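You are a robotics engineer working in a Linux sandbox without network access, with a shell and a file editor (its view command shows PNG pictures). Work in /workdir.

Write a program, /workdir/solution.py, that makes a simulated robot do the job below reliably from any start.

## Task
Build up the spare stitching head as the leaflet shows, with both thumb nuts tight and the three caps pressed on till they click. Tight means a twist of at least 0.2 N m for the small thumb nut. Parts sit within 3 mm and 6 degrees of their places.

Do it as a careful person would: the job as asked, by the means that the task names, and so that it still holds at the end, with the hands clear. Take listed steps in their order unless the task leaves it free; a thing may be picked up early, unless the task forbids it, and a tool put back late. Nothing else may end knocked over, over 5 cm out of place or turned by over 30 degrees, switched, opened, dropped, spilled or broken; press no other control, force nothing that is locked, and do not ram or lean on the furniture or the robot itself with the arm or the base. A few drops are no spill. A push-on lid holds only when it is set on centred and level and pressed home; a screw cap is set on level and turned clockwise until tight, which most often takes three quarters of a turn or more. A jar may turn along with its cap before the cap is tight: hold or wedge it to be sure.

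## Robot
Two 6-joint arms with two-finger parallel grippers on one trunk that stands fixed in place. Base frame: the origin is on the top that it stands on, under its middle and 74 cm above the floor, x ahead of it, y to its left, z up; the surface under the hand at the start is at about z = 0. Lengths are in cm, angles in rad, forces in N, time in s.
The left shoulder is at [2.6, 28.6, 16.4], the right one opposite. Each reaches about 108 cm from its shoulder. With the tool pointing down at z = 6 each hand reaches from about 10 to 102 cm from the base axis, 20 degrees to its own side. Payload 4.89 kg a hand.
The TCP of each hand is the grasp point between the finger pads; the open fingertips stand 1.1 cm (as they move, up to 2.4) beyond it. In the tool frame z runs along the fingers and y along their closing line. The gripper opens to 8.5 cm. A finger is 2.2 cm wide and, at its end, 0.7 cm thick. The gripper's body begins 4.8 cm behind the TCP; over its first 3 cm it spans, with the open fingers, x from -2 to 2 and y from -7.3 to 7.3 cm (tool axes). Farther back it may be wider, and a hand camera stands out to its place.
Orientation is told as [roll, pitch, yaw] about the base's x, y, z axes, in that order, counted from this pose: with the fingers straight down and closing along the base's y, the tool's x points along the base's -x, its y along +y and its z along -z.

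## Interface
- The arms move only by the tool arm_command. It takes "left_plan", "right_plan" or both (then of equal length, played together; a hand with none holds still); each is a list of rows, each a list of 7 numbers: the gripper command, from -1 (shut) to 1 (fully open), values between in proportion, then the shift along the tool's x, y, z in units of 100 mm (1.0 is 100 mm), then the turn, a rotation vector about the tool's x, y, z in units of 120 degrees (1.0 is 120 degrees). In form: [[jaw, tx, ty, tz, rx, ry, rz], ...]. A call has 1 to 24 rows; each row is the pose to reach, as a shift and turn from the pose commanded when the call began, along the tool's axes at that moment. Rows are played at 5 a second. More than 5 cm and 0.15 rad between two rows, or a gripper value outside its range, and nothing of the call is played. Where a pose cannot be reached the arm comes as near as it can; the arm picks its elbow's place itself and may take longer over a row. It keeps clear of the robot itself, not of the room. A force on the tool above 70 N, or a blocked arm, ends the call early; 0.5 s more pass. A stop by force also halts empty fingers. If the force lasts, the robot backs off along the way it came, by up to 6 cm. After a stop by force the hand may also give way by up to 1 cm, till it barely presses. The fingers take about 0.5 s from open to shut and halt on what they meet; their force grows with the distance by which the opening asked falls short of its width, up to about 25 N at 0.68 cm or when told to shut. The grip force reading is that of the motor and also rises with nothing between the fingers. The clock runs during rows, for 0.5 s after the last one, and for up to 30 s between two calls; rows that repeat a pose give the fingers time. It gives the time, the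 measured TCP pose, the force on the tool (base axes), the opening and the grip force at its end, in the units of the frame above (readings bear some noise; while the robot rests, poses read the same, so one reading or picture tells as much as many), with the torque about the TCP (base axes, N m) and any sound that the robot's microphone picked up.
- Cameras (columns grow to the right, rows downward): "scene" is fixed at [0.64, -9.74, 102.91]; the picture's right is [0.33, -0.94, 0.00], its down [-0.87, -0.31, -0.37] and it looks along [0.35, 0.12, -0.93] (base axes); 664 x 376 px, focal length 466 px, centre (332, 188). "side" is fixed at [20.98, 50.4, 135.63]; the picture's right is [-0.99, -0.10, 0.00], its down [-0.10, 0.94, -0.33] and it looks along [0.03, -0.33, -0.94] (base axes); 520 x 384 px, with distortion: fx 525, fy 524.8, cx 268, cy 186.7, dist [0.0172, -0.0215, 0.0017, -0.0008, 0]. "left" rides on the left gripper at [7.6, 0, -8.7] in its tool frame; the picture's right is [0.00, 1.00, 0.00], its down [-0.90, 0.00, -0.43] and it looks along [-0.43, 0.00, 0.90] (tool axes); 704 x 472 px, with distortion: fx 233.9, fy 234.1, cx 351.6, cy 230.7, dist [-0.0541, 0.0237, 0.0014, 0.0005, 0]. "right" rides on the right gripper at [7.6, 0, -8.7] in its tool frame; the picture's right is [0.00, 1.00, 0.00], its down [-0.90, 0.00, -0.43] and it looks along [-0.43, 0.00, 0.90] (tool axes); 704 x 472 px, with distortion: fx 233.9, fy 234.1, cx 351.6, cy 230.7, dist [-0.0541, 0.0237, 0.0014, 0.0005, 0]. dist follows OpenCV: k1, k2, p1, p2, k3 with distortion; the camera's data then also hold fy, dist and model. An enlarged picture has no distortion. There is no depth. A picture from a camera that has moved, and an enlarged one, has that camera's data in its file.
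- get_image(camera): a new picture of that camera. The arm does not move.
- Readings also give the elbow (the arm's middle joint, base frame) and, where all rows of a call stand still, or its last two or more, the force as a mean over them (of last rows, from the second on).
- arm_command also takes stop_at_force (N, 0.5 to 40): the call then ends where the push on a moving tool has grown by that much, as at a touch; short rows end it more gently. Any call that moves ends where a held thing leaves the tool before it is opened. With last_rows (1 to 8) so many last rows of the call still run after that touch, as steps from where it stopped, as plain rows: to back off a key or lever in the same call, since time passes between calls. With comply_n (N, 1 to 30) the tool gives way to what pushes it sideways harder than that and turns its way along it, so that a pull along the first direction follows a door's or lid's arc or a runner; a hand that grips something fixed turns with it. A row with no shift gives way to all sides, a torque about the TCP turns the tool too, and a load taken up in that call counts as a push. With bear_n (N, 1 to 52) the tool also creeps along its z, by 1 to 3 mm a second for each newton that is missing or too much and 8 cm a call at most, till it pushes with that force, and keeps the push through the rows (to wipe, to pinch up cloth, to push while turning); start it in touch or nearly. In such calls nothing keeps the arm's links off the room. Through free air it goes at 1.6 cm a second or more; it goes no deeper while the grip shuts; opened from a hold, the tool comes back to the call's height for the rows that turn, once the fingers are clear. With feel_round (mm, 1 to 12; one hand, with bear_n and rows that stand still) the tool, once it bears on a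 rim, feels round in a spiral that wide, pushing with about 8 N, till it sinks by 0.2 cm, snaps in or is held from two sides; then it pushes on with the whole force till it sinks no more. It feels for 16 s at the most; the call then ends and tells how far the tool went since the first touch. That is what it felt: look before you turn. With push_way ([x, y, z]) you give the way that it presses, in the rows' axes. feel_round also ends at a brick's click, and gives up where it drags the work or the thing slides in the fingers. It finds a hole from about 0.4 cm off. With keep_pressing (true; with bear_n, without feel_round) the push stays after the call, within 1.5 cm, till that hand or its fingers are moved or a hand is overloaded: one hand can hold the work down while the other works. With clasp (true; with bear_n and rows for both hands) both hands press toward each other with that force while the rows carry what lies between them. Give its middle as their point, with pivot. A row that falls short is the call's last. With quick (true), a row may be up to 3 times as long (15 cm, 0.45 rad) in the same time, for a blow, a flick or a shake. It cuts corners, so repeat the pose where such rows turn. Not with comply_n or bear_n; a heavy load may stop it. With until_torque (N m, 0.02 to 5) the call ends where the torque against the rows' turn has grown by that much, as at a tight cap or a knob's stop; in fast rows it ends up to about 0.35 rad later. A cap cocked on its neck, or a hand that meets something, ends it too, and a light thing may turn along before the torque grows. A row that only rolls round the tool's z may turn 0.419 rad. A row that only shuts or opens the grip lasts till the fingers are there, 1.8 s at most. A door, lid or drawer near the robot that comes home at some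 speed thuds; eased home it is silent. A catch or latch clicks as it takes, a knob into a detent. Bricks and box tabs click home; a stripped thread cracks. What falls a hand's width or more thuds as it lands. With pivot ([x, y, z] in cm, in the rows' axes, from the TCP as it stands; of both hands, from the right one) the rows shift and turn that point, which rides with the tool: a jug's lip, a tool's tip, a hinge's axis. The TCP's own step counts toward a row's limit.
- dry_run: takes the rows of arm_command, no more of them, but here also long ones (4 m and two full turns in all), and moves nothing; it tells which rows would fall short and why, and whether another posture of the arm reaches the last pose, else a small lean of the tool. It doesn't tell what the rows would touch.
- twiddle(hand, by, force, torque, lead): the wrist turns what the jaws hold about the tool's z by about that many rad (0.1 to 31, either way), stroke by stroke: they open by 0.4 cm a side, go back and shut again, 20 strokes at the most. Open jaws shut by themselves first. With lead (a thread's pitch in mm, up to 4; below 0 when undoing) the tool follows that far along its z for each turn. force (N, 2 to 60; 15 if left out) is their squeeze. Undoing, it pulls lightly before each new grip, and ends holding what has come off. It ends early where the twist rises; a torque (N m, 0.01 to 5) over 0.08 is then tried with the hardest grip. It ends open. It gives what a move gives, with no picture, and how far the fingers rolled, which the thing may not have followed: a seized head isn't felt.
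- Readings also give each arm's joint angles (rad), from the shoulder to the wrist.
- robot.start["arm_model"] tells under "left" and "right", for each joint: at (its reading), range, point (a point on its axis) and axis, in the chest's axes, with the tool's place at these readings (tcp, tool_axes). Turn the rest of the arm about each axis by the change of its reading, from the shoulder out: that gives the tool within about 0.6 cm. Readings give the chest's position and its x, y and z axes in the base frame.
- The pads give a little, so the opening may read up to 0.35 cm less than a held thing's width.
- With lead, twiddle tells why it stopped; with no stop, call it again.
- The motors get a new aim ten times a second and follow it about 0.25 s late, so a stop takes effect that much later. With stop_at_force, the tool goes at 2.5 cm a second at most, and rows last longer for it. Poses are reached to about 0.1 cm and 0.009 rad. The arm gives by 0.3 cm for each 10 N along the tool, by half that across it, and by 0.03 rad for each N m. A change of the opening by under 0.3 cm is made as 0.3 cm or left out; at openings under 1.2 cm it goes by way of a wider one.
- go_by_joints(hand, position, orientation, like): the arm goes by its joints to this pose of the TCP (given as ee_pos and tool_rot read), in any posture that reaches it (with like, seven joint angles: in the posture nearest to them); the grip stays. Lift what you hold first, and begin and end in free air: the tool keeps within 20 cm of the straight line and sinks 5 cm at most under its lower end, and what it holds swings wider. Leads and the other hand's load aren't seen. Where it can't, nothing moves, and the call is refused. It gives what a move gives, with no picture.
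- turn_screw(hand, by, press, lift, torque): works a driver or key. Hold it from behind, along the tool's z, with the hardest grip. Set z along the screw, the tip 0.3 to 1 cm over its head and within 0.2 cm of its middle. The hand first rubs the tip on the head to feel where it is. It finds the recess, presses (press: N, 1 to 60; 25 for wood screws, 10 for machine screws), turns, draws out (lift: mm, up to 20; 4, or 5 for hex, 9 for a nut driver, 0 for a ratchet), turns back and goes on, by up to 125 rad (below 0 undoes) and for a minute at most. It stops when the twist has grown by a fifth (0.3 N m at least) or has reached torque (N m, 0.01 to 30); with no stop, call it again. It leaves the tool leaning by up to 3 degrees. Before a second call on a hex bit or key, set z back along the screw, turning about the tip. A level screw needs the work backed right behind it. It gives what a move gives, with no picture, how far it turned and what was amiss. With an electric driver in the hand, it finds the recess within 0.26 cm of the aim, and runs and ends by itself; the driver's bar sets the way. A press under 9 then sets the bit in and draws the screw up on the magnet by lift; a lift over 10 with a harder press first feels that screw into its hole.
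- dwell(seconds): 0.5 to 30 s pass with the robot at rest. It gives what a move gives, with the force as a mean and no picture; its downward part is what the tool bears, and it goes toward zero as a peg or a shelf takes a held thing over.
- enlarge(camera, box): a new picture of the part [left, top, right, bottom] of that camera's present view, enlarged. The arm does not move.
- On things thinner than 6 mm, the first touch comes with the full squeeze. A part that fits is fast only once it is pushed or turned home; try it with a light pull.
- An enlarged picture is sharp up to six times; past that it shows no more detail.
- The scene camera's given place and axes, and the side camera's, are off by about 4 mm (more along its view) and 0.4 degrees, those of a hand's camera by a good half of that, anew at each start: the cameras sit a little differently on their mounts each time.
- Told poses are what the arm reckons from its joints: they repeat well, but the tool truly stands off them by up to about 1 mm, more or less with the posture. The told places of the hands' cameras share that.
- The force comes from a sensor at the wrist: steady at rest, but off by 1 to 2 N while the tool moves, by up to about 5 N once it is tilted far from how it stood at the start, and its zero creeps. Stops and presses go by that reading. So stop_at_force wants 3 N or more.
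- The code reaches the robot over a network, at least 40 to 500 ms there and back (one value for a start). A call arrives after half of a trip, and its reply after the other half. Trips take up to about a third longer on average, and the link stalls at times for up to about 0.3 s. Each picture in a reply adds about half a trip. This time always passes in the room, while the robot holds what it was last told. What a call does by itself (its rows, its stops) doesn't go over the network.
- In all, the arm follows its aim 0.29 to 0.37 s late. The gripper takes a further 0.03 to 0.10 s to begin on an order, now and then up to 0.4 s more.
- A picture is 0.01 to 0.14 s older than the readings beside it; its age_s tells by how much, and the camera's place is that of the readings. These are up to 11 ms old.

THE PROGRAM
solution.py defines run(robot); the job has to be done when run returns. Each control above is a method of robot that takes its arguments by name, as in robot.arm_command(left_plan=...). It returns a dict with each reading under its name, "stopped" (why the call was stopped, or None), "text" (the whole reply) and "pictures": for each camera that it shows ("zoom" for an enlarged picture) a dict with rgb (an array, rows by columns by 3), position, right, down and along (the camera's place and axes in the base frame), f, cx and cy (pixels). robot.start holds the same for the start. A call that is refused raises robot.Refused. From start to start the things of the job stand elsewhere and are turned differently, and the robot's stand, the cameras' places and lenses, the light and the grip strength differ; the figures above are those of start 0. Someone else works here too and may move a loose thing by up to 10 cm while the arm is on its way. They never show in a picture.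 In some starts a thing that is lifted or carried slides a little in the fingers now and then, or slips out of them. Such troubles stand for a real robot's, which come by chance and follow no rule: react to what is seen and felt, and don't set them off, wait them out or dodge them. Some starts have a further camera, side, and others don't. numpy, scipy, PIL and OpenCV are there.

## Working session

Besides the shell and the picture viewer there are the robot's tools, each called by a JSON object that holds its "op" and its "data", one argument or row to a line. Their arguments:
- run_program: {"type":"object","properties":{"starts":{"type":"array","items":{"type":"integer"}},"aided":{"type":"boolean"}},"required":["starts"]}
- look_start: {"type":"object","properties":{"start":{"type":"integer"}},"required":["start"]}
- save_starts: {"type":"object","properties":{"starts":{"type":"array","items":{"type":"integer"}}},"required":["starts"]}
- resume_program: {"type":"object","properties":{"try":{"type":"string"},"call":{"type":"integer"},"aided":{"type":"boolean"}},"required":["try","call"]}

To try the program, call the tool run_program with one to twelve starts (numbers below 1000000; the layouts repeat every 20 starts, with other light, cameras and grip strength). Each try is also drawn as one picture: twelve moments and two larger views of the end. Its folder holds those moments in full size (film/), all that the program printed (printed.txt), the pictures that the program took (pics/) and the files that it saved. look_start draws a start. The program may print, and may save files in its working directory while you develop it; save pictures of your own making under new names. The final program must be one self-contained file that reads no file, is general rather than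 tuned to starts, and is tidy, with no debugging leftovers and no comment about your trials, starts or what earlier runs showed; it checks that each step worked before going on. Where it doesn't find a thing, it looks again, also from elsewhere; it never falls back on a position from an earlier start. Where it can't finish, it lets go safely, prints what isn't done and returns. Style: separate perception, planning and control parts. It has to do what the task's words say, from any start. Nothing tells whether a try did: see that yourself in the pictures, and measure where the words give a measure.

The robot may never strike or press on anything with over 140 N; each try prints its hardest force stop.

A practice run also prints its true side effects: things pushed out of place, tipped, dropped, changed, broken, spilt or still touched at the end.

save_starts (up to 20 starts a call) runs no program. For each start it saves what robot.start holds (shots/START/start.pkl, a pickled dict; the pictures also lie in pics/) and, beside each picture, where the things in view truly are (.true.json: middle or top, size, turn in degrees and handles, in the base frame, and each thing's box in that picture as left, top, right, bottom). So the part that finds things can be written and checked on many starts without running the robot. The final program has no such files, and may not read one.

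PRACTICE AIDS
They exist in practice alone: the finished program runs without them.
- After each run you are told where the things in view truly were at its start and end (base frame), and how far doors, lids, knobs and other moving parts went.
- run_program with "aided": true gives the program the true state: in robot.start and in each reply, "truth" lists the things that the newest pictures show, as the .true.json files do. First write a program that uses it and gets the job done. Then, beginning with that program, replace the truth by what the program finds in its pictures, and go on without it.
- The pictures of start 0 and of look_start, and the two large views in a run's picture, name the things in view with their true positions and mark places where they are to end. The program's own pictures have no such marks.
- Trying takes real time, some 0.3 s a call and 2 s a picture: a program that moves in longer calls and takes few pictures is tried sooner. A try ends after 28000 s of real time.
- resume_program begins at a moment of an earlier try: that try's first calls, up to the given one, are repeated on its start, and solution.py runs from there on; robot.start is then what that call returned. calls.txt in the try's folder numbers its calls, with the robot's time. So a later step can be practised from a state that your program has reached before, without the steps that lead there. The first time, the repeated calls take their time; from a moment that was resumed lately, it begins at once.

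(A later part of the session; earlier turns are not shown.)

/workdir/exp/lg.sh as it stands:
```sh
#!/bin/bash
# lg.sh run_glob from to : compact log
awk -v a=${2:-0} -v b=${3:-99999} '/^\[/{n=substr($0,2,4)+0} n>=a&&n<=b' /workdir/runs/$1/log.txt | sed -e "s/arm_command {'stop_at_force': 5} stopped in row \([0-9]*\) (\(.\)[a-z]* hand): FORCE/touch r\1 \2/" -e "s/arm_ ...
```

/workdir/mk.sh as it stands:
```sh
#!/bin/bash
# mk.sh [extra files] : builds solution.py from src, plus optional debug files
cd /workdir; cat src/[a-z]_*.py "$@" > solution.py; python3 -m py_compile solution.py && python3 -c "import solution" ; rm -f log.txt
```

{"op": "resume_program", "data": {
  "try": "024_start311",
  "call": 488,
  "aided": true
}}

```text
start 311: the program ran to its end; ended at 1116 s after 135 calls; force stops 0; side effects: none; picture: runs/028_start311/film.png
truly, at the start (base frame, cm): stitching head body middle [27.1, 3.0, 5.0], turned -90.0 degrees; black bender bar middle [44.6, 39.3, 1.9], turned -154.0 degrees; blue driver bar middle [35.6, 30.0, 2.7], turned -90.0 degrees; yellow crank arm middle [36.8, 20.6, 2.6], turned -165.0 degrees; bronze drive link middle [22.1, 30.0, 2.3], turned -90.0 degrees; steel feed roller middle [36.7, -12.7, 1.9], turned 5.0 degrees; steel feed roller middle [48.7, -24.9, 1.6], turned 120.0 degrees; white wire roller middle [45.8, 6.9, 1.8], turned 33.0 degrees; white wire roller middle [47.6, -33.0, 1.8], turned 95.0 degrees; white wire roller middle [36.1, -32.3, 1.8], turned 25.0 degrees; green face plate middle [28.6, 30.0, 2.3], turned -90.0 degrees; wire swivel middle [41.7, -12.4, 2.4], turned 35.0 degrees; red crank cap middle [46.8, -1.3, 1.8], turned -133.0 degrees; black roller cap middle [15.0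, -29.9, 0.6], turned 77.0 degrees; small thumb nut middle [34.3, -25.7, 1.9], turned -58.0 degrees; black roller cap middle [21.9, -23.8, 1.8], turned -117.0 degrees
truly, at the end (base frame, cm): stitching head body middle [27.1, 3.0, 5.0], turned -90.0 degrees; black bender bar middle [27.1, 12.0, 4.9], turned 90.0 degrees; blue driver bar middle [27.1, 12.0, 6.1], turned -90.0 degrees; yellow crank arm middle [27.8, 2.3, 6.6], turned -90.0 degrees; bronze drive link middle [27.9, 5.0, 6.8], turned -74.0 degrees; steel feed roller middle [28.8, -3.1, 5.5], turned 5.0 degrees; steel feed roller middle [25.3, -3.1, 5.5], turned 59.0 degrees; white wire roller middle [28.0, -7.2, 5.1], turned 33.0 degrees; white wire roller middle [28.0, -11.2, 5.1], turned 95.0 degrees; white wire roller middle [26.2, -9.2, 5.1], turned 114.0 degrees; green face plate middle [28.6, 30.0, 2.3], turned -90.0 degrees; wire swivel middle [41.7, -12.4, 2.4], turned 35.0 degrees; red crank cap middle [46.8, -1.3, 1.8], turned -133.0 degrees; black roller cap middle [25.4, -3.0, 6.9], turned 37.0 degrees; small thumb nut middle [34.3, -25.7, 1.9], turned -58.0 degrees; black roller cap middle [28.9, -3.0, 6.9], turned -102.0 degrees
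[133] the stitching head is built up
```

```bash
cd /workdir; W=170 exp/lg.sh 028_start311 40 400 | head -60; OMP_NUM_THREADS=1 timeout 500 python3 exp/stress.py 'list(range(200))'
```

```text
[ 44] calibrate 0.77 [27.13 3.05 1.2 ] [-0.04 0.16 0.42] [ 0.13 -0.01 0.22]
[ 61] calibrate 0.82 [26.98 2.86 1.2 ] [0.08 0.05 0.09] [0.09 0.08 0.11]
[ 61] survey body [26.98 2.86 1.2 ] -90 leaf [(array([49.2, -1.8]), array([-16.6 , 26.15]))] 
crank cap 46.7,-1.4 0.95 t1; face plate 28.5,29.9 0.88 t4; roller cap 14.7,-30.1 0.68 t1; swivel's holder 41.3,3.8 0.79 t3; thumb nut 26.7,-32.5 0.91 t0; thumb nut 34.1,-
[ 76] locate roller cap [ 15.05 -29.88 0.57] moved [ 0.35 0.19 -0.02] tilt 0 score 0.75
[ 85] picked left gap 2.2 cost 0.0 lean 17 op 1.68 F 37.5 held [-0.64 -0. 2.06]
[ 89] arm_command {'stop_at_force': 5} stopped in row 7 (left hand): the held thing left the tool
[ 91] put down [ 25.45 -22.31] [0. 0. 1.]
[ 99] locate roller cap [ 26.01 -21.07 1.77] moved [ 0.56 1.25 -0.03] tilt 0 score 0.87
[ 107] picked left gap 3.1 cost -1.65 lean 0 op 1.68 F 37.6 held [ 0.04 -0. 2.11]
[ 111] measure_hold [-0.03 0.07 -0.07] [0. 0. 0.] 0.86
[ 112] measure_body [ 0.16 0.18 -0. ] 0.86
[ 114] touch r19 l
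[ 114] inserted [-0.02 0.01 0.17]
[ 118] touch r11 l
[ 119] arm_command {'bear_n': 25} heard: snap
[ 120] pressed 25 [25.46 -2.97 9.97] True
[ 129] inspect roller cap [-0.01 0.01 0.09] 0.8 0.77 186
[ 129] >> fitted the roller cap
[ 133] >> the stitching head is built up
146 Counter({'fit': 48, 'move0': 43, 'move-1': 22, 'move1': 18, 'move-0': 15}) time [1.1  5.32 7.54]
```

```bash
cd /workdir; ./mk.sh exp/dbg.py; awk 'length>120' src/*.py | wc -l; rm -rf runs/01[0-7]_*/pics runs/018_*/pics; du -sh runs; (for i in $(seq 1 600); do free -m | awk '/Mem/{print $3}'; sleep 5; done > /tmp/mem.txt 2>&1 &)
```

```text
0
8.1G	runs
```

{"op": "run_program", "data": {
  "starts": [401,403,410,411,402,405,406,408,412,417,418,419],
  "aided": true
}}

```text
start 401: the program ran to its end; ended at 2151 s after 1083 calls; force stops 0; side effects: none; picture: runs/029_start401/film.png
truly, at the start (base frame, cm): stitching head body middle [32.1, 13.0, 5.0], turned -90.0 degrees; black bender bar middle [51.1, 43.0, 1.9], turned 177.0 degrees; blue driver bar middle [39.9, 46.4, 2.7], turned 78.0 degrees; yellow crank arm middle [41.6, 10.3, 2.6], turned 1.0 degrees; bronze drive link middle [27.1, 40.0, 2.3], turned -90.0 degrees; steel feed roller middle [48.7, -5.0, 1.9], turned 69.0 degrees; steel feed roller middle [37.7, -19.3, 1.9], turned -87.0 degrees; white wire roller middle [48.8, 2.4, 1.8], turned -25.0 degrees; white wire roller middle [48.8, -9.6, 1.8], turned -1.0 degrees; white wire roller middle [52.5, -13.7, 1.8], turned -129.0 degrees; green face plate middle [33.6, 40.0, 2.3], turned -90.0 degrees; wire swivel middle [50.3, 32.7, 2.4], turned 120.0 degrees; red crank cap middle [40.1, -4.8, 1.8], turned 147.0 degrees; black roller cap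 middle [13.5, 8.5, 0.6], turned -158.0 degrees; small thumb nut middle [33.7, -6.3, 1.9], turned 39.0 degrees; black roller cap middle [17.2, 9.0, 0.6], turned 129.0 degrees
truly, at the end (base frame, cm): stitching head body middle [32.1, 13.0, 5.0], turned -90.0 degrees; black bender bar middle [32.1, 22.0, 4.9], turned -90.0 degrees; blue driver bar middle [32.0, 21.9, 6.1], turned -90.0 degrees; yellow crank arm middle [32.8, 12.3, 6.6], turned -90.0 degrees; bronze drive link middle [32.9, 15.1, 6.8], turned -71.0 degrees; steel feed roller middle [33.9, 7.0, 5.5], turned 84.0 degrees; steel feed roller middle [30.4, 7.0, 5.5], turned -88.0 degrees; white wire roller middle [31.2, 0.8, 5.1], turned 35.0 degrees; white wire roller middle [33.0, 2.8, 5.1], turned 14.0 degrees; white wire roller middle [33.0, -1.2, 5.1], turned -174.0 degrees; green face plate middle [32.1, 24.0, 6.9], turned 180.0 degrees; wire swivel middle [44.1, -5.4, 2.1], turned 140.0 degrees; red crank cap middle [33.8, 12.3, 7.9], turned 162.0 degrees; black roller cap middle [33.9, 7.0, 6.9], turned -171.0 degrees; small thumb nut middle [36.1, 24.0, 8.0], turned 70.0 degrees; black roller cap middle [30.4, 7.0, 6.9], turned 85.0 degrees
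[693] the left hand did not get there: stopped in row 6 (left hand): the held thing left the tool; the commanded pose is now the measured one; looking again
[747] the wire swivel is not where it was seen; looking again
[778] the wire swivel is not where it was seen; looking again
[801] no wire swivel was found; looking again
[832] the wire swivel is not where it was seen; looking again
[863] the wire swivel is not where it was seen; looking again
[886] no wire swivel was found; looking again
[909] no wire swivel was found; looking again
[932] no wire swivel was found; looking again
[955] no wire swivel was found; looking again
[978] no wire swivel was found; looking again
[1009] the wire swivel is not where it was seen; looking again
[1033] no wire swivel was found; looking again
[1056] no wire swivel was found; looking again
[1079] no wire swivel was found; looking again
[1083] not done: wire swivel

start 403: the program ran to its end; ended at 1481 s after 762 calls; force stops 0; side effects: none; picture: runs/029_start403/film.png
truly, at the start (base frame, cm): stitching head body middle [32.1, 13.0, 5.0], turned -90.0 degrees; black bender bar middle [52.3, 46.1, 1.9], turned 44.0 degrees; blue driver bar middle [40.6, 40.0, 2.7], turned -90.0 degrees; yellow crank arm middle [42.0, 5.6, 2.6], turned -61.0 degrees; bronze drive link middle [27.1, 40.0, 2.3], turned -90.0 degrees; steel feed roller middle [44.3, -4.8, 1.9], turned -70.0 degrees; steel feed roller middle [52.8, -20.1, 1.9], turned -68.0 degrees; white wire roller middle [45.2, 10.7, 1.8], turned 93.0 degrees; white wire roller middle [46.4, -12.0, 1.8], turned -164.0 degrees; white wire roller middle [41.5, -28.4, 1.8], turned 85.0 degrees; green face plate middle [33.6, 40.0, 2.3], turned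 -90.0 degrees; wire swivel middle [49.2, 28.4, 2.4], turned -135.0 degrees; red crank cap middle [50.8, 11.1, 1.8], turned 40.0 degrees; black roller cap middle [18.4, 26.0, 0.6], turned 3.0 degrees; small thumb nut middle [37.0, -24.2, 1.9], turned 103.0 degrees; black roller cap middle [22.4, -2.2, 1.8], turned 86.0 degrees
truly, at the end (base frame, cm): stitching head body middle [32.1, 13.0, 5.0], turned -90.0 degrees; black bender bar middle [32.0, 22.0, 4.9], turned 90.0 degrees; blue driver bar middle [32.0, 22.0, 6.1], turned -90.0 degrees; yellow crank arm middle [32.8, 12.3, 6.6], turned -89.0 degrees; bronze drive link middle [32.8, 15.2, 6.8], turned -72.0 degrees; steel feed roller middle [33.9, 7.0, 5.5], turned -56.0 degrees; steel feed roller middle [30.4, 7.0, 5.5], turned -67.0 degrees; white wire roller middle [31.2, 0.8, 5.1], turned 94.0 degrees; white wire roller middle [33.0, 2.8, 5.1], turned -134.0 degrees; white wire roller middle [33.0, -1.2, 5.1], turned 54.0 degrees; green face plate middle [32.0, 24.0, 6.9], turned -180.0 degrees; wire swivel middle [32.1, 24.0, 7.7], turned -150.0 degrees; red crank cap middle [33.7, 12.3, 7.9], turned -13.0 degrees; black roller cap middle [30.3, 7.0, 6.9], turned -42.0 degrees; small thumb nut middle [28.0, 24.0, 8.0], turned 129.0 degrees; black roller cap middle [33.8, 7.0, 6.9], turned 86.0 degrees
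[119] the left hand did not get there: stopped in row 7 (left hand): the held thing left the tool; the commanded pose is now the measured one; looking again
[517] the crank cap has left the fingers; looking again
[762] the stitching head is built up

start 410: the program ran to its end; ended at 1579 s after 713 calls; force stops 0; side effects: none; picture: runs/029_start410/film.png
truly, at the start (base frame, cm): stitching head body middle [27.1, 13.0, 5.0], turned -90.0 degrees; black bender bar middle [43.7, 40.0, 1.9], turned -94.0 degrees; blue driver bar middle [35.3, 49.1, 2.7], turned 20.0 degrees; yellow crank arm middle [38.7, 9.6, 2.6], turned 138.0 degrees; bronze drive link middle [22.1, 40.0, 2.3], turned -90.0 degrees; steel feed roller middle [46.0, -8.6, 1.9], turned -176.0 degrees; steel feed roller middle [49.4, -19.0, 1.4], turned -88.0 degrees; white wire roller middle [46.3, 13.9, 1.8], turned -61.0 degrees; white wire roller middle [36.6, -22.5, 1.8], turned -104.0 degrees; white wire roller middle [28.7, -17.2, 1.8], turned 35.0 degrees; green face plate middle [28.6, 40.0, 2.3], turned -90.0 degrees; wire swivel middle [38.3, -0.8, 2.4], turned 151.0 degrees; red crank cap middle [45.6, 30.1, 1.8], turned 150.0 degrees; black roller cap middle [10.9, 9.6, 0.6], turned 113.0 degrees; small thumb nut middle [34.3, -14.2, 1.9], turned -97.0 degrees; black roller cap middle [12.9, -18.8, 0.6], turned 53.0 degrees
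truly, at the end (base frame, cm): stitching head body middle [27.1, 13.0, 5.0], turned -90.0 degrees; black bender bar middle [27.1, 22.0, 4.9], turned 90.0 degrees; blue driver bar middle [27.2, 22.1, 6.1], turned -90.0 degrees; yellow crank arm middle [27.8, 12.3, 6.6], turned -90.0 degrees; bronze drive link middle [28.0, 15.1, 6.8], turned -73.0 degrees; steel feed roller middle [28.9, 7.0, 5.5], turned -160.0 degrees; steel feed roller middle [25.4, 7.0, 5.5], turned -89.0 degrees; white wire roller middle [26.2, 0.8, 5.1], turned -16.0 degrees; white wire roller middle [28.0, 2.8, 5.1], turned -74.0 degrees; white wire roller middle [28.0, -1.2, 5.1], turned 50.0 degrees; green face plate middle [27.1, 24.0, 6.9], turned -180.0 degrees; wire swivel middle [27.1, 24.0, 7.7], turned -164.0 degrees; red crank cap middle [28.8, 12.3, 7.9], turned 121.0 degrees; black roller cap middle [28.9, 7.0, 6.9], turned 82.0 degrees; small thumb nut middle [31.1, 24.0, 8.0], turned -51.0 degrees; black roller cap middle [25.4, 7.0, 7.0], turned 82.0 degrees
[327] the fingers did not close on the feed roller; looking again
[713] the stitching head is built up

start 411: the program ran to its end; ended at 1464 s after 679 calls; force stops 2, the hardest at 95 N; side effects: none; picture: runs/029_start411/film.png
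truly, at the start (base frame, cm): stitching head body middle [27.1, 3.0, 5.0], turned -90.0 degrees; black bender bar middle [44.6, 39.3, 1.9], turned -154.0 degrees; blue driver bar middle [35.6, 30.0, 2.7], turned -90.0 degrees; yellow crank arm middle [36.8, 20.6, 2.6], turned -165.0 degrees; bronze drive link middle [22.1, 30.0, 2.3], turned -90.0 degrees; steel feed roller middle [36.7, -12.7, 1.9], turned 5.0 degrees; steel feed roller middle [48.7, -24.9, 1.6], turned 120.0 degrees; white wire roller middle [45.8, 6.9, 1.8], turned 33.0 degrees; white wire roller middle [47.6, -33.0, 1.8], turned 95.0 degrees; white wire roller middle [36.1, -32.3, 1.8], turned 25.0 degrees; green face plate middle [28.6, 30.0, 2.3], turned -90.0 degrees; wire swivel middle [41.7, -12.4, 2.4], turned 35.0 degrees; red crank cap middle [46.8, -1.3, 1.8], turned -133.0 degrees; black roller cap middle [15.0, -29.9, 0.6], turned 77.0 degrees; small thumb nut middle [34.3, -25.7, 1.9], turned -58.0 degrees; black roller cap middle [21.9, -23.8, 1.8], turned -117.0 degrees
truly, at the end (base frame, cm): stitching head body middle [27.1, 3.0, 5.0], turned -90.0 degrees; black bender bar middle [27.1, 12.0, 4.9], turned 90.0 degrees; blue driver bar middle [27.1, 11.9, 6.1], turned -90.0 degrees; yellow crank arm middle [27.8, 2.3, 6.6], turned -90.0 degrees; bronze drive link middle [27.9, 5.0, 6.8], turned -73.0 degrees; steel feed roller middle [28.8, -3.0, 5.5], turned 20.0 degrees; steel feed roller middle [25.4, -3.0, 5.5], turned 143.0 degrees; white wire roller middle [28.0, -7.2, 5.1], turned 33.0 degrees; white wire roller middle [28.0, -11.2, 5.1], turned 65.0 degrees; white wire roller middle [26.2, -9.2, 5.1], turned 114.0 degrees; green face plate middle [27.1, 14.0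, 6.9], turned -180.0 degrees; wire swivel middle [27.1, 13.9, 7.7], turned 50.0 degrees; red crank cap middle [28.8, 2.3, 7.9], turned -148.0 degrees; black roller cap middle [25.3, -3.0, 6.9], turned 168.0 degrees; small thumb nut middle [31.1, 14.0, 8.0], turned -15.0 degrees; black roller cap middle [28.9, -3.0, 7.0], turned -102.0 degrees
[679] the stitching head is built up

start 402: the program ran to its end; ended at 1426 s after 690 calls; force stops 0; side effects: none; picture: runs/029_start402/film.png
truly, at the start (base frame, cm): stitching head body middle [32.1, 13.0, 5.0], turned -90.0 degrees; black bender bar middle [52.4, 45.3, 1.9], turned 35.0 degrees; blue driver bar middle [46.8, 36.0, 2.7], turned -159.0 degrees; yellow crank arm middle [47.1, 23.7, 2.6], turned -80.0 degrees; bronze drive link middle [27.1, 40.0, 2.3], turned -90.0 degrees; steel feed roller middle [41.6, -1.7, 1.9], turned -48.0 degrees; steel feed roller middle [34.3, -17.4, 1.9], turned -39.0 degrees; white wire roller middle [46.3, 18.6, 1.8], turned 101.0 degrees; white wire roller middle [51.2, -14.1, 1.8], turned -53.0 degrees; white wire roller middle [47.2, -14.6, 1.8], turned 13.0 degrees; green face plate middle [33.6, 40.0, 2.3], turned -90.0 degrees; wire swivel middle [42.6, 5.0, 2.4], turned 107.0 degrees; red crank cap middle [42.2, 27.2, 1.8], turned 19.0 degrees; black roller cap middle [16.3, -0.3, 0.6], turned 138.0 degrees; small thumb nut middle [52.8, -19.4, 1.9], turned 45.0 degrees; black roller cap middle [21.9, -17.2, 1.8], turned 28.0 degrees
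truly, at the end (base frame, cm): stitching head body middle [32.1, 13.0, 5.0], turned -90.0 degrees; black bender bar middle [32.1, 22.0, 4.9], turned -90.0 degrees; blue driver bar middle [32.1, 21.9, 6.1], turned -89.0 degrees; yellow crank arm middle [32.8, 12.3, 6.6], turned -90.0 degrees; bronze drive link middle [33.0, 15.0, 6.8], turned -73.0 degrees; steel feed roller middle [33.8, 7.0, 5.5], turned -62.0 degrees; steel feed roller middle [30.4, 7.0, 5.5], turned 4.0 degrees; white wire roller middle [33.0, -1.2, 5.1], turned 56.0 degrees; white wire roller middle [33.0, 2.8, 5.1], turned 22.0 degrees; white wire roller middle [31.2, 0.8, 5.1], turned 87.0 degrees; green face plate middle [32.0, 24.0, 6.9], turned -180.0 degrees; wire swivel middle [32.0, 23.9, 7.7], turned 122.0 degrees; red crank cap middle [33.8, 12.3, 7.9], turned -12.0 degrees; black roller cap middle [33.9, 7.0, 6.9], turned 171.0 degrees; small thumb nut middle [28.1, 24.0, 8.0], turned 59.0 degrees; black roller cap middle [30.4, 7.0, 6.9], turned 58.0 degrees
[253] the fingers did not close on the wire roller; looking again
[690] the stitching head is built up

start 405: the program ran to its end; ended at 1326 s after 668 calls; force stops 0; side effects: none; picture: runs/029_start405/film.png
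truly, at the start (base frame, cm): stitching head body middle [31.9, 11.1, 5.0], turned -90.0 degrees; black bender bar middle [46.9, 42.0, 1.9], turned -74.0 degrees; blue driver bar middle [40.4, 38.2, 2.7], turned -90.0 degrees; yellow crank arm middle [40.8, -0.7, 2.6], turned 140.0 degrees; bronze drive link middle [26.9, 38.1, 2.3], turned -90.0 degrees; steel feed roller middle [48.4, -4.5, 1.9], turned -56.0 degrees; steel feed roller middle [49.6, -21.4, 1.9], turned 96.0 degrees; white wire roller middle [51.5, 1.3, 1.8], turned -43.0 degrees; white wire roller middle [40.4, -13.2, 1.8], turned -104.0 degrees; white wire roller middle [32.9, -6.9, 1.8], turned 110.0 degrees; green face plate middle [33.4, 38.1, 2.3], turned -90.0 degrees; wire swivel middle [43.0, -5.7, 2.4], turned 142.0 degrees; red crank cap middle [51.5, 22.0, 1.8], turned -146.0 degrees; black roller cap middle [17.4, -8.0, 0.6], turned -60.0 degrees; small thumb nut middle [43.9, -28.3, 1.9], turned 157.0 degrees; black roller cap middle [27.1, -7.4, 1.8], turned -61.0 degrees
truly, at the end (base frame, cm): stitching head body middle [31.9, 11.1, 5.0], turned -90.0 degrees; black bender bar middle [31.9, 20.2, 4.9], turned 90.0 degrees; blue driver bar middle [31.9, 20.2, 6.1], turned -90.0 degrees; yellow crank arm middle [32.6, 10.4, 6.6], turned -90.0 degrees; bronze drive link middle [32.7, 13.3, 6.8], turned -73.0 degrees; steel feed roller middle [33.7, 5.1, 5.5], turned -41.0 degrees; steel feed roller middle [30.1, 5.1, 5.5], turned 96.0 degrees; white wire roller middle [32.9, -3.1, 5.1], turned 31.0 degrees; white wire roller middle [32.8, 0.9, 5.1], turned -74.0 degrees; white wire roller middle [31.0, -1.0, 5.1], turned 125.0 degrees; green face plate middle [31.9, 22.1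, 6.9], turned -180.0 degrees; wire swivel middle [31.8, 22.1, 7.7], turned 172.0 degrees; red crank cap middle [33.6, 10.4, 7.9], turned -160.0 degrees; black roller cap middle [30.2, 5.1, 6.9], turned 28.0 degrees; small thumb nut middle [35.9, 22.1, 8.0], turned 166.0 degrees; black roller cap middle [33.7, 5.2, 7.0], turned -61.0 degrees
[668] the stitching head is built up

start 406: the program ran to its end; ended at 1664 s after 855 calls; force stops 0; side effects: none; picture: runs/029_start406/film.png
truly, at the start (base frame, cm): stitching head body middle [27.1, 13.0, 5.0], turned -90.0 degrees; black bender bar middle [34.2, 39.6, 1.9], turned -89.0 degrees; blue driver bar middle [46.6, 37.7, 2.7], turned -80.0 degrees; yellow crank arm middle [43.7, 18.0, 2.6], turned 29.0 degrees; bronze drive link middle [22.1, 40.0, 2.3], turned -90.0 degrees; steel feed roller middle [36.5, 5.2, 1.9], turned -143.0 degrees; steel feed roller middle [39.9, -27.3, 1.9], turned 26.0 degrees; white wire roller middle [39.4, 10.0, 1.8], turned -155.0 degrees; white wire roller middle [43.3, -17.5, 1.8], turned -90.0 degrees; white wire roller middle [43.8, -21.5, 1.8], turned -95.0 degrees; green face plate middle [28.6, 40.0, 2.3], turned -90.0 degrees; wire swivel middle [35.8, -0.4, 2.4], turned 30.0 degrees; red crank cap middle [45.8, -0.6, 1.8], turned -135.0 degrees; black roller cap middle [19.4, -3.9, 1.8], turned 98.0 degrees; small thumb nut middle [27.5, -6.2, 1.9], turned 88.0 degrees; black roller cap middle [25.1, -14.1, 1.8], turned -173.0 degrees
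truly, at the end (base frame, cm): stitching head body middle [27.1, 13.0, 5.0], turned -90.0 degrees; black bender bar middle [27.1, 22.0, 4.9], turned 90.0 degrees; blue driver bar middle [27.2, 22.0, 6.1], turned -90.0 degrees; yellow crank arm middle [27.8, 12.3, 6.6], turned -90.0 degrees; bronze drive link middle [28.0, 15.1, 6.8], turned -73.0 degrees; steel feed roller middle [28.9, 7.0, 5.5], turned -142.0 degrees; steel feed roller middle [25.3, 7.0, 5.5], turned 41.0 degrees; white wire roller middle [26.2, 0.8, 5.1], turned -109.0 degrees; white wire roller middle [28.0, 2.8, 5.1], turned -60.0 degrees; white wire roller middle [28.0, -1.2, 5.1], turned 11.0 degrees; green face plate middle [27.1, 24.0, 6.9], turned 180.0 degrees; wire swivel middle [27.2, 23.9, 7.7], turned 61.0 degrees; red crank cap middle [28.8, 12.3, 7.9], turned -134.0 degrees; black roller cap middle [28.9, 7.0, 6.9], turned 83.0 degrees; small thumb nut middle [31.1, 24.0, 8.0], turned 87.0 degrees; black roller cap middle [25.4, 7.0, 6.9], turned -156.0 degrees
[120] the left hand did not get there: stopped in row 7 (left hand): the held thing left the tool; the commanded pose is now the measured one; looking again
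[159] the right hand did not get there: stopped in row 7 (right hand): the held thing left the tool; the commanded pose is now the measured one; looking aga
[195] the left hand did not get there: stopped in row 5 (left hand): the held thing left the tool; the commanded pose is now the measured one; looking again
[759] the fingers did not close on the thumb nut; looking again
[855] the stitching head is built up

start 408: the program ran to its end; ended at 1179 s after 635 calls; force stops 0; side effects: none; picture: runs/029_start408/film.png
truly, at the start (base frame, cm): stitching head body middle [32.1, 13.0, 5.0], turned -90.0 degrees; black bender bar middle [52.8, 40.1, 1.9], turned -166.0 degrees; blue driver bar middle [39.3, 38.7, 2.7], turned -109.0 degrees; yellow crank arm middle [45.7, 5.4, 2.6], turned 41.0 degrees; bronze drive link middle [27.1, 40.0, 2.3], turned -90.0 degrees; steel feed roller middle [49.8, -4.7, 1.9], turned -77.0 degrees; steel feed roller middle [46.9, -26.6, 1.9], turned -60.0 degrees; white wire roller middle [40.4, 16.6, 1.8], turned -159.0 degrees; white wire roller middle [53.0, -22.1, 1.8], turned -104.0 degrees; white wire roller middle [38.1, -22.4, 1.8], turned -24.0 degrees; green face plate middle [33.6, 40.0, 2.3], turned -90.0 degrees; wire swivel middle [44.2, 10.4, 2.4], turned -136.0 degrees; red crank cap middle [45.8, 26.5, 1.8], turned -158.0 degrees; black roller cap middle [15.6, 17.4, 0.6], turned -42.0 degrees; small thumb nut middle [34.3, -16.2, 1.9], turned 80.0 degrees; black roller cap middle [23.9, 7.8, 1.8], turned 134.0 degrees
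truly, at the end (base frame, cm): stitching head body middle [32.1, 13.0, 5.0], turned -90.0 degrees; black bender bar middle [32.1, 22.0, 4.9], turned 90.0 degrees; blue driver bar middle [32.1, 22.0, 6.1], turned -90.0 degrees; yellow crank arm middle [32.8, 12.3, 6.6], turned -89.0 degrees; bronze drive link middle [32.9, 15.1, 6.8], turned -72.0 degrees; steel feed roller middle [33.9, 7.0, 5.5], turned -61.0 degrees; steel feed roller middle [30.4, 7.1, 5.5], turned -45.0 degrees; white wire roller middle [31.7, 0.9, 5.2], turned -106.0 degrees; white wire roller middle [33.0, -1.2, 5.1], turned -149.0 degrees; white wire roller middle [33.0, 2.8, 5.1], turned 5.0 degrees; green face plate middle [32.0, 24.0, 6.9], turned 180.0 degrees; wire swivel middle [32.1, 24.0, 7.7], turned -121.0 degrees; red crank cap middle [33.8, 12.4, 7.9], turned -158.0 degrees; black roller cap middle [30.4, 7.0, 6.9], turned -72.0 degrees; small thumb nut middle [36.1, 24.0, 8.0], turned 92.0 degrees; black roller cap middle [33.9, 7.0, 6.9], turned 164.0 degrees
[635] the stitching head is built up

start 412: the program ran to its end; ended at 1332 s after 652 calls; force stops 0; side effects: none; picture: runs/029_start412/film.png
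truly, at the start (base frame, cm): stitching head body middle [32.1, 13.0, 5.0], turned -90.0 degrees; black bender bar middle [51.7, 44.5, 1.9], turned -128.0 degrees; blue driver bar middle [40.6, 40.0, 2.7], turned -90.0 degrees; yellow crank arm middle [47.4, 0.0, 2.6], turned 155.0 degrees; bronze drive link middle [27.1, 40.0, 2.3], turned -90.0 degrees; steel feed roller middle [42.5, 13.5, 1.9], turned 38.0 degrees; steel feed roller middle [36.6, -24.1, 1.9], turned -79.0 degrees; white wire roller middle [50.9, -6.0, 1.8], turned 166.0 degrees; white wire roller middle [46.9, -10.4, 1.8], turned -115.0 degrees; white wire roller middle [44.9, -17.3, 1.8], turned 9.0 degrees; green face plate middle [33.6, 40.0, 2.3], turned -90.0 degrees; wire swivel middle [37.4, 31.5, 2.4], turned -97.0 degrees; red crank cap middle [50.0, 17.8, 1.8], turned 65.0 degrees; black roller cap middle [26.2, -15.8, 1.8], turned 119.0 degrees; small thumb nut middle [31.6, -27.6, 1.9], turned -150.0 degrees; black roller cap middle [16.7, 2.5, 0.6], turned 15.0 degrees
truly, at the end (base frame, cm): stitching head body middle [32.1, 13.0, 5.0], turned -90.0 degrees; black bender bar middle [32.1, 22.0, 4.9], turned 90.0 degrees; blue driver bar middle [32.0, 21.8, 6.1], turned -90.0 degrees; yellow crank arm middle [32.8, 12.3, 6.6], turned -90.0 degrees; bronze drive link middle [32.9, 15.0, 6.8], turned -71.0 degrees; steel feed roller middle [33.9, 7.0, 5.5], turned 53.0 degrees; steel feed roller middle [30.4, 7.0, 5.5], turned 101.0 degrees; white wire roller middle [33.0, 2.8, 5.1], turned -179.0 degrees; white wire roller middle [31.2, 0.8, 5.1], turned -55.0 degrees; white wire roller middle [33.0, -1.2, 5.1], turned -36.0 degrees; green face plate middle [32.1, 23.9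, 6.9], turned 180.0 degrees; wire swivel middle [32.0, 23.9, 7.7], turned -156.0 degrees; red crank cap middle [33.8, 12.3, 7.9], turned 96.0 degrees; black roller cap middle [30.3, 7.0, 6.9], turned 148.0 degrees; small thumb nut middle [28.1, 24.0, 8.0], turned -122.0 degrees; black roller cap middle [33.8, 7.0, 6.9], turned -1.0 degrees
[652] the stitching head is built up

start 417: the program ran to its end; ended at 1575 s after 727 calls; force stops 0; side effects: none; picture: runs/029_start417/film.png
truly, at the start (base frame, cm): stitching head body middle [27.1, 8.0, 5.0], turned -90.0 degrees; black bender bar middle [39.7, 44.8, 1.9], turned 94.0 degrees; blue driver bar middle [46.4, 37.6, 2.7], turned -63.0 degrees; yellow crank arm middle [41.4, 26.1, 2.6], turned -123.0 degrees; bronze drive link middle [22.1, 35.0, 2.3], turned -90.0 degrees; steel feed roller middle [36.7, -5.4, 1.9], turned -179.0 degrees; steel feed roller middle [41.3, -15.9, 1.9], turned 25.0 degrees; white wire roller middle [37.0, 0.9, 1.8], turned 25.0 degrees; white wire roller middle [43.9, -20.6, 1.8], turned 37.0 degrees; white wire roller middle [39.3, -27.5, 1.8], turned 42.0 degrees; green face plate middle [28.6, 35.0, 2.3], turned -90.0 degrees; wire swivel middle [43.9, -4.6, 2.4], turned -179.0 degrees; red crank cap middle [35.2, 17.0, 1.8], turned -37.0 degrees; black roller cap middle [21.0, -18.2, 1.8], turned -134.0 degrees; small thumb nut middle [31.3, -29.5, 1.9], turned -135.0 degrees; black roller cap middle [12.4, 6.8, 0.6], turned 170.0 degrees
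truly, at the end (base frame, cm): stitching head body middle [27.1, 8.0, 5.0], turned -90.0 degrees; black bender bar middle [27.1, 17.0, 4.9], turned -90.0 degrees; blue driver bar middle [27.1, 17.1, 6.1], turned -90.0 degrees; yellow crank arm middle [27.8, 7.3, 6.6], turned -90.0 degrees; bronze drive link middle [27.9, 10.1, 6.8], turned -73.0 degrees; steel feed roller middle [28.9, 2.0, 5.5], turned -164.0 degrees; steel feed roller middle [25.4, 2.0, 5.5], turned 26.0 degrees; white wire roller middle [26.2, -4.2, 5.1], turned 71.0 degrees; white wire roller middle [28.0, -2.2, 5.1], turned 66.0 degrees; white wire roller middle [28.1, -6.2, 5.1], turned 12.0 degrees; green face plate middle [27.0, 19.0, 6.9], turned -180.0 degrees; wire swivel middle [27.1, 19.0, 7.7], turned -164.0 degrees; red crank cap middle [28.8, 7.3, 7.9], turned -6.0 degrees; black roller cap middle [25.4, 2.0, 6.9], turned -120.0 degrees; small thumb nut middle [31.1, 19.0, 8.0], turned -95.0 degrees; black roller cap middle [28.9, 2.0, 6.9], turned 156.0 degrees
[113] the fingers did not close on the crank arm; looking again
[727] the stitching head is built up

start 418: the program ran to its end; ended at 1382 s after 653 calls; force stops 0; side effects: none; picture: runs/029_start418/film.png
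truly, at the start (base frame, cm): stitching head body middle [27.1, 3.0, 5.0], turned -90.0 degrees; black bender bar middle [45.0, 28.8, 1.9], turned -177.0 degrees; blue driver bar middle [43.6, 38.6, 2.7], turned 71.0 degrees; yellow crank arm middle [37.1, 6.1, 2.6], turned 99.0 degrees; bronze drive link middle [22.1, 30.0, 2.3], turned -90.0 degrees; steel feed roller middle [37.4, -12.0, 1.9], turned -146.0 degrees; steel feed roller middle [36.1, -38.3, 1.9], turned 54.0 degrees; white wire roller middle [35.8, 13.1, 1.8], turned -150.0 degrees; white wire roller middle [38.6, -32.6, 1.8], turned -87.0 degrees; white wire roller middle [27.2, -35.9, 1.8], turned -163.0 degrees; green face plate middle [28.6, 30.0, 2.3], turned -90.0 degrees; wire swivel middle [39.2, -18.1, 2.4], turned 14.0 degrees; red crank cap middle [46.8, -6.7, 1.8], turned 15.0 degrees; black roller cap middle [18.2, -1.4, 1.8], turned -65.0 degrees; small thumb nut middle [28.9, -22.6, 1.9], turned -146.0 degrees; black roller cap middle [10.2, -0.2, 0.6], turned 91.0 degrees
truly, at the end (base frame, cm): stitching head body middle [27.1, 3.0, 5.0], turned -90.0 degrees; black bender bar middle [27.1, 12.0, 4.9], turned -90.0 degrees; blue driver bar middle [27.1, 12.0, 6.1], turned -90.0 degrees; yellow crank arm middle [27.8, 2.3, 6.6], turned -90.0 degrees; bronze drive link middle [28.0, 5.1, 6.8], turned -74.0 degrees; steel feed roller middle [28.9, -3.0, 5.5], turned -148.0 degrees; steel feed roller middle [25.3, -3.0, 5.5], turned 84.0 degrees; white wire roller middle [26.2, -9.2, 5.1], turned -90.0 degrees; white wire roller middle [28.0, -7.2, 5.1], turned -42.0 degrees; white wire roller middle [28.0, -11.2, 5.1], turned -163.0 degrees; green face plate middle [27.1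, 14.0, 6.9], turned -180.0 degrees; wire swivel middle [27.1, 13.9, 7.7], turned 45.0 degrees; red crank cap middle [28.8, 2.3, 7.9], turned 29.0 degrees; black roller cap middle [28.9, -3.0, 6.9], turned -65.0 degrees; small thumb nut middle [23.1, 14.0, 8.0], turned -117.0 degrees; black roller cap middle [25.4, -3.0, 6.9], turned 75.0 degrees
[653] the stitching head is built up

start 419: the program ran to its end; ended at 1717 s after 713 calls; force stops 0; side effects: none; picture: runs/029_start419/film.png
truly, at the start (base frame, cm): stitching head body middle [32.1, 13.0, 5.0], turned -90.0 degrees; black bender bar middle [50.4, 46.6, 1.9], turned -149.0 degrees; blue driver bar middle [33.3, 32.0, 2.7], turned -1.0 degrees; yellow crank arm middle [43.3, 28.7, 2.6], turned -45.0 degrees; bronze drive link middle [27.1, 40.0, 2.3], turned -90.0 degrees; steel feed roller middle [41.4, 3.2, 1.9], turned -98.0 degrees; steel feed roller middle [31.9, -19.1, 1.9], turned 80.0 degrees; white wire roller middle [51.6, 10.7, 1.8], turned 103.0 degrees; white wire roller middle [34.0, -9.8, 1.8], turned -131.0 degrees; white wire roller middle [45.4, -25.3, 1.8], turned -113.0 degrees; green face plate middle [33.6, 40.0, 2.3], turned -90.0 degrees; wire swivel middle [43.8, 17.9, 2.4], turned -58.0 degrees; red crank cap middle [52.3, -8.5, 1.8], turned 89.0 degrees; black roller cap middle [22.0, 1.7, 1.8], turned 7.0 degrees; small thumb nut middle [43.7, -9.9, 1.9], turned 63.0 degrees; black roller cap middle [24.5, -19.7, 1.8], turned 31.0 degrees
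truly, at the end (base frame, cm): stitching head body middle [32.1, 13.0, 5.0], turned -90.0 degrees; black bender bar middle [32.1, 22.0, 4.9], turned 90.0 degrees; blue driver bar middle [32.1, 22.0, 6.1], turned -90.0 degrees; yellow crank arm middle [32.8, 12.3, 6.6], turned -90.0 degrees; bronze drive link middle [32.9, 15.1, 6.8], turned -74.0 degrees; steel feed roller middle [33.9, 7.0, 5.5], turned -106.0 degrees; steel feed roller middle [30.3, 7.0, 5.5], turned 123.0 degrees; white wire roller middle [33.0, 2.8, 5.1], turned 103.0 degrees; white wire roller middle [31.2, 0.7, 5.1], turned -73.0 degrees; white wire roller middle [33.0, -1.2, 5.1], turned -142.0 degrees; green face plate middle [32.1, 24.0, 6.9], turned -180.0 degrees; wire swivel middle [32.1, 23.9, 7.7], turned -58.0 degrees; red crank cap middle [33.8, 12.2, 7.9], turned 85.0 degrees; black roller cap middle [33.9, 7.0, 6.9], turned 22.0 degrees; small thumb nut middle [36.1, 24.0, 8.0], turned 76.0 degrees; black roller cap middle [30.4, 7.0, 6.9], turned 64.0 degrees
[335] the fingers did not close on the feed roller; looking again
[713] the stitching head is built up
```

```bash
cd /workdir; sort -n /tmp/mem.txt | tail -1; echo ---408; grep -n "wire roller" runs/029_start408/log.txt | grep -v "bender bar" | cut -c1-200; W=200 exp/lg.sh 029_start408 200 330; echo ---411; grep -n -i "70 N\|force on\|above" runs/029_start411/log.txt | cut -c1-300
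```

```text
3097
---408
40:[ 211]    locate wire roller [40.4  16.57  1.81] moved [ 0.01 -0.14  0.01] tilt 0 score 0.88
46:[ 237]   inspect wire roller [-0.02  0.01  0.03] 0.3 0.92 417
47:[ 237] >> fitted the wire roller
48:[ 245]    locate wire roller [ 38.12 -22.42   1.81] moved [ 0.05 -0.02  0.01] tilt 0 score 0.87
54:[ 271]   inspect wire roller [-0.01 -0.03  0.02] 0.3 0.94 465
55:[ 271] >> fitted the wire roller
56:[ 279]    locate wire roller [ 53.05 -22.12   1.8 ] moved [-0.   -0.03 -0.01] tilt 0 score 0.81
62:[ 305]   inspect wire roller [-0.01  0.04  0.04] 0.2 0.96 509
63:[ 305] >> fitted the wire roller
[ 203] inspect drive link [ 0.02 0.03 -0.03] 0.5 0.8 373
[ 203] >> fitted the drive link
[ 211] locate wire roller [40.4 16.57 1.81] moved [ 0.01 -0.14 0.01] tilt 0 score 0.88
[ 219] picked right gap 3.0 cost -1.62 lean 0 op 1.61 F 44.0 held [ 0.03 -0. 2.08]
[ 223] measure_hold [ 0.03 -0.03 0.04] [0. 0. 0.] 0.72
[ 224] measure_body [ 0. 0. -0.] 0.92
[ 227] touch r4 r
[ 227] inserted [-0.04 0.03 -0. ]
[ 237] inspect wire roller [-0.02 0.01 0.03] 0.3 0.92 417
[ 237] >> fitted the wire roller
[ 245] locate wire roller [ 38.12 -22.42 1.81] moved [ 0.05 -0.02 0.01] tilt 0 score 0.87
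[ 253] picked right gap 3.0 cost -1.65 lean 0 op 1.56 F 44.4 held [-0.01 0. 2.08]
[ 257] measure_hold [ 0.01 -0.06 0.03] [0. 0. 0.] 0.77
[ 258] measure_body [ 0.02 -0.03 0.01] 0.85
[ 261] touch r4 r
[ 261] inserted [-0.02 -0. -0.03]
[ 271] inspect wire roller [-0.01 -0.03 0.02] 0.3 0.94 465
[ 271] >> fitted the wire roller
[ 279] locate wire roller [ 53.05 -22.12 1.8 ] moved [-0. -0.03 -0.01] tilt 0 score 0.81
[ 287] picked right gap 3.0 cost -1.65 lean 0 op 1.61 F 44.0 held [0. 0. 2.08]
[ 291] measure_hold [ 0. -0.02 -0.02] [0. 0. 0.] 0.84
[ 292] measure_body [-0.02 0.01 -0.01] 0.79
[ 295] touch r3 r
[ 295] inserted [-0.02 0.03 0.03]
[ 305] inspect wire roller [-0.01 0.04 0.04] 0.2 0.96 509
[ 305] >> fitted the wire roller
[ 313] locate feed roller [49.84 -4.72 1.88] moved [ 0.04 -0.1 -0.03] tilt 0 score 0.84
[ 321] picked right gap 4.8 cost -1.65 lean 0 op 3.29 F 43.9 held [-0.04 0. 1.86]
[ 325] measure_hold [-0. -0.04 -0.01] [0. 0. 0.] 0.88
[ 326] measure_body [-0. 0.02 0. ] 0.83
[ 329] touch r7 r
[ 329] inserted [-0.03 0.03 -0.01]
---411
13:[  92]    arm_command {'bear_n': 10, 'feel_round': 3.5} the left tool went since the first touch: [-0.06, 0.08, -0.51] | stops so far: 1, the hardest at 95 N | stopped in row 3 (left hand): the force on the tool passed its limit at 95 N (the readings are from after the stop)
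15:[  93]    arm_command {} stops so far: 2, the hardest at 95 N | stopped in row 1 (left hand): the force on the tool passed its limit at 70 N (the readings are from after the stop)
```

```bash
cd /workdir; W=260 exp/lg.sh 029_start401 670 900
```

```text
[ 677] inspect thumb nut [-0.01 0.02 0.02] 0.2 0.91 2054
[ 677] >> fitted the thumb nut
[ 685] locate wire swivel [50.28 32.75 2.31] moved [0.1 0.03 0.02] tilt 0 score 0.7
[ 693] arm_command {} stopped in row 6 (left hand): the held thing left the tool
[ 693] >> the left hand did not get there: stopped in row 6 (left hand): the held thing left the tool; the commanded pose is now the measured one; looking again
[ 716] setting [37.02 13.02] [31.94 13.05 1.21] 0.89
[ 716] survey body [31.94 13.05 1.21] -90 leaf [(array([54.74, 15.44]), array([-21.39, 20.46]))] 
swivel's holder 46.5,14.1 0.77 t20; wire swivel 50.7,29.3 0.45 t179
[ 724] locate wire swivel [50.55 30.03 2.16] moved [-0.13 0.73 -0.14] tilt 102 score 0.62
[ 732] picked right gap 2.8 cost -1.58 lean 17 op 1.41 F 32.9 held [-0.95 -0. 2.16]
[ 737] touch r3 r
[ 739] put down [43.41 -6.13] [ 0.06 -1. -0. ]
[ 747] locate wire swivel [44.22 -5.66 2.31] moved [-0.18 -0.17 0.11] tilt 93 score 0.33
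[ 747] >> the wire swivel is not where it was seen; looking again
[ 770] setting [37.12 13.02] [32.17 13.08 1.2 ] 0.77
[ 770] survey body [32.17 13.08 1.2 ] -90 leaf [(array([54.91, 0.79]), array([-7.04, 35.26]))] 
swivel's holder 46.7,14.3 0.72 t20; wire swivel 44.7,-5.1 0.58 t179
[ 778] locate wire swivel [43.74 -6.15 2.34] moved [-0.96 -1.09 0.04] tilt 180 score 0.21
[ 778] >> the wire swivel is not where it was seen; looking again
[ 801] setting [37.04 13.03] [31.96 13.02 1.2 ] 0.86
[ 801] survey body [31.96 13.02 1.2 ] -90 leaf [(array([54.91, 0.79]), array([-7.04, 35.26]))] 
swivel's holder 46.5,14.3 0.75 t23
[ 801] >> no wire swivel was found; looking again
[ 824] setting [37.12 13.02] [32.15 13.14 1.2 ] 0.78
[ 824] survey body [32.15 13.14 1.2 ] -90 leaf [(array([55.08, 22.78]), array([-18.53, 13.12]))] 
swivel's holder 46.5,13.9 0.77 t23; wire swivel 44.7,-5.1 0.44 t179
[ 832] locate wire swivel [43.77 -6.13 2.49] moved [-0.88 -1.01 0.19] tilt 0 score 0.16
[ 832] >> the wire swivel is not where it was seen; looking again
[ 855] setting [37.12 13.02] [31.96 13.06 1.2 ] 0.89
[ 855] survey body [31.96 13.06 1.2 ] -90 leaf [(array([55.08, 22.78]), array([-18.53, 13.12]))] 
swivel's holder 46.5,13.9 0.83 t23; wire swivel 57.3,-0.3 0.48 t2
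[ 863] locate wire swivel [57.19 -0.41 2.07] moved [-0.1 -0.12 0.87] tilt 180 score 0.15
[ 863] >> the wire swivel is not where it was seen; looking again
[ 886] setting [37.12 13.02] [32.13 13.07 1.2 ] 0.8
[ 886] survey body [32.13 13.07 1.2 ] -90 leaf [(array([54.93, 2.86]), array([-9.11, 33.19]))] 
swivel's holder 46.7,14.1 0.79 t5
[ 886] >> no wire swivel was found; looking again
```

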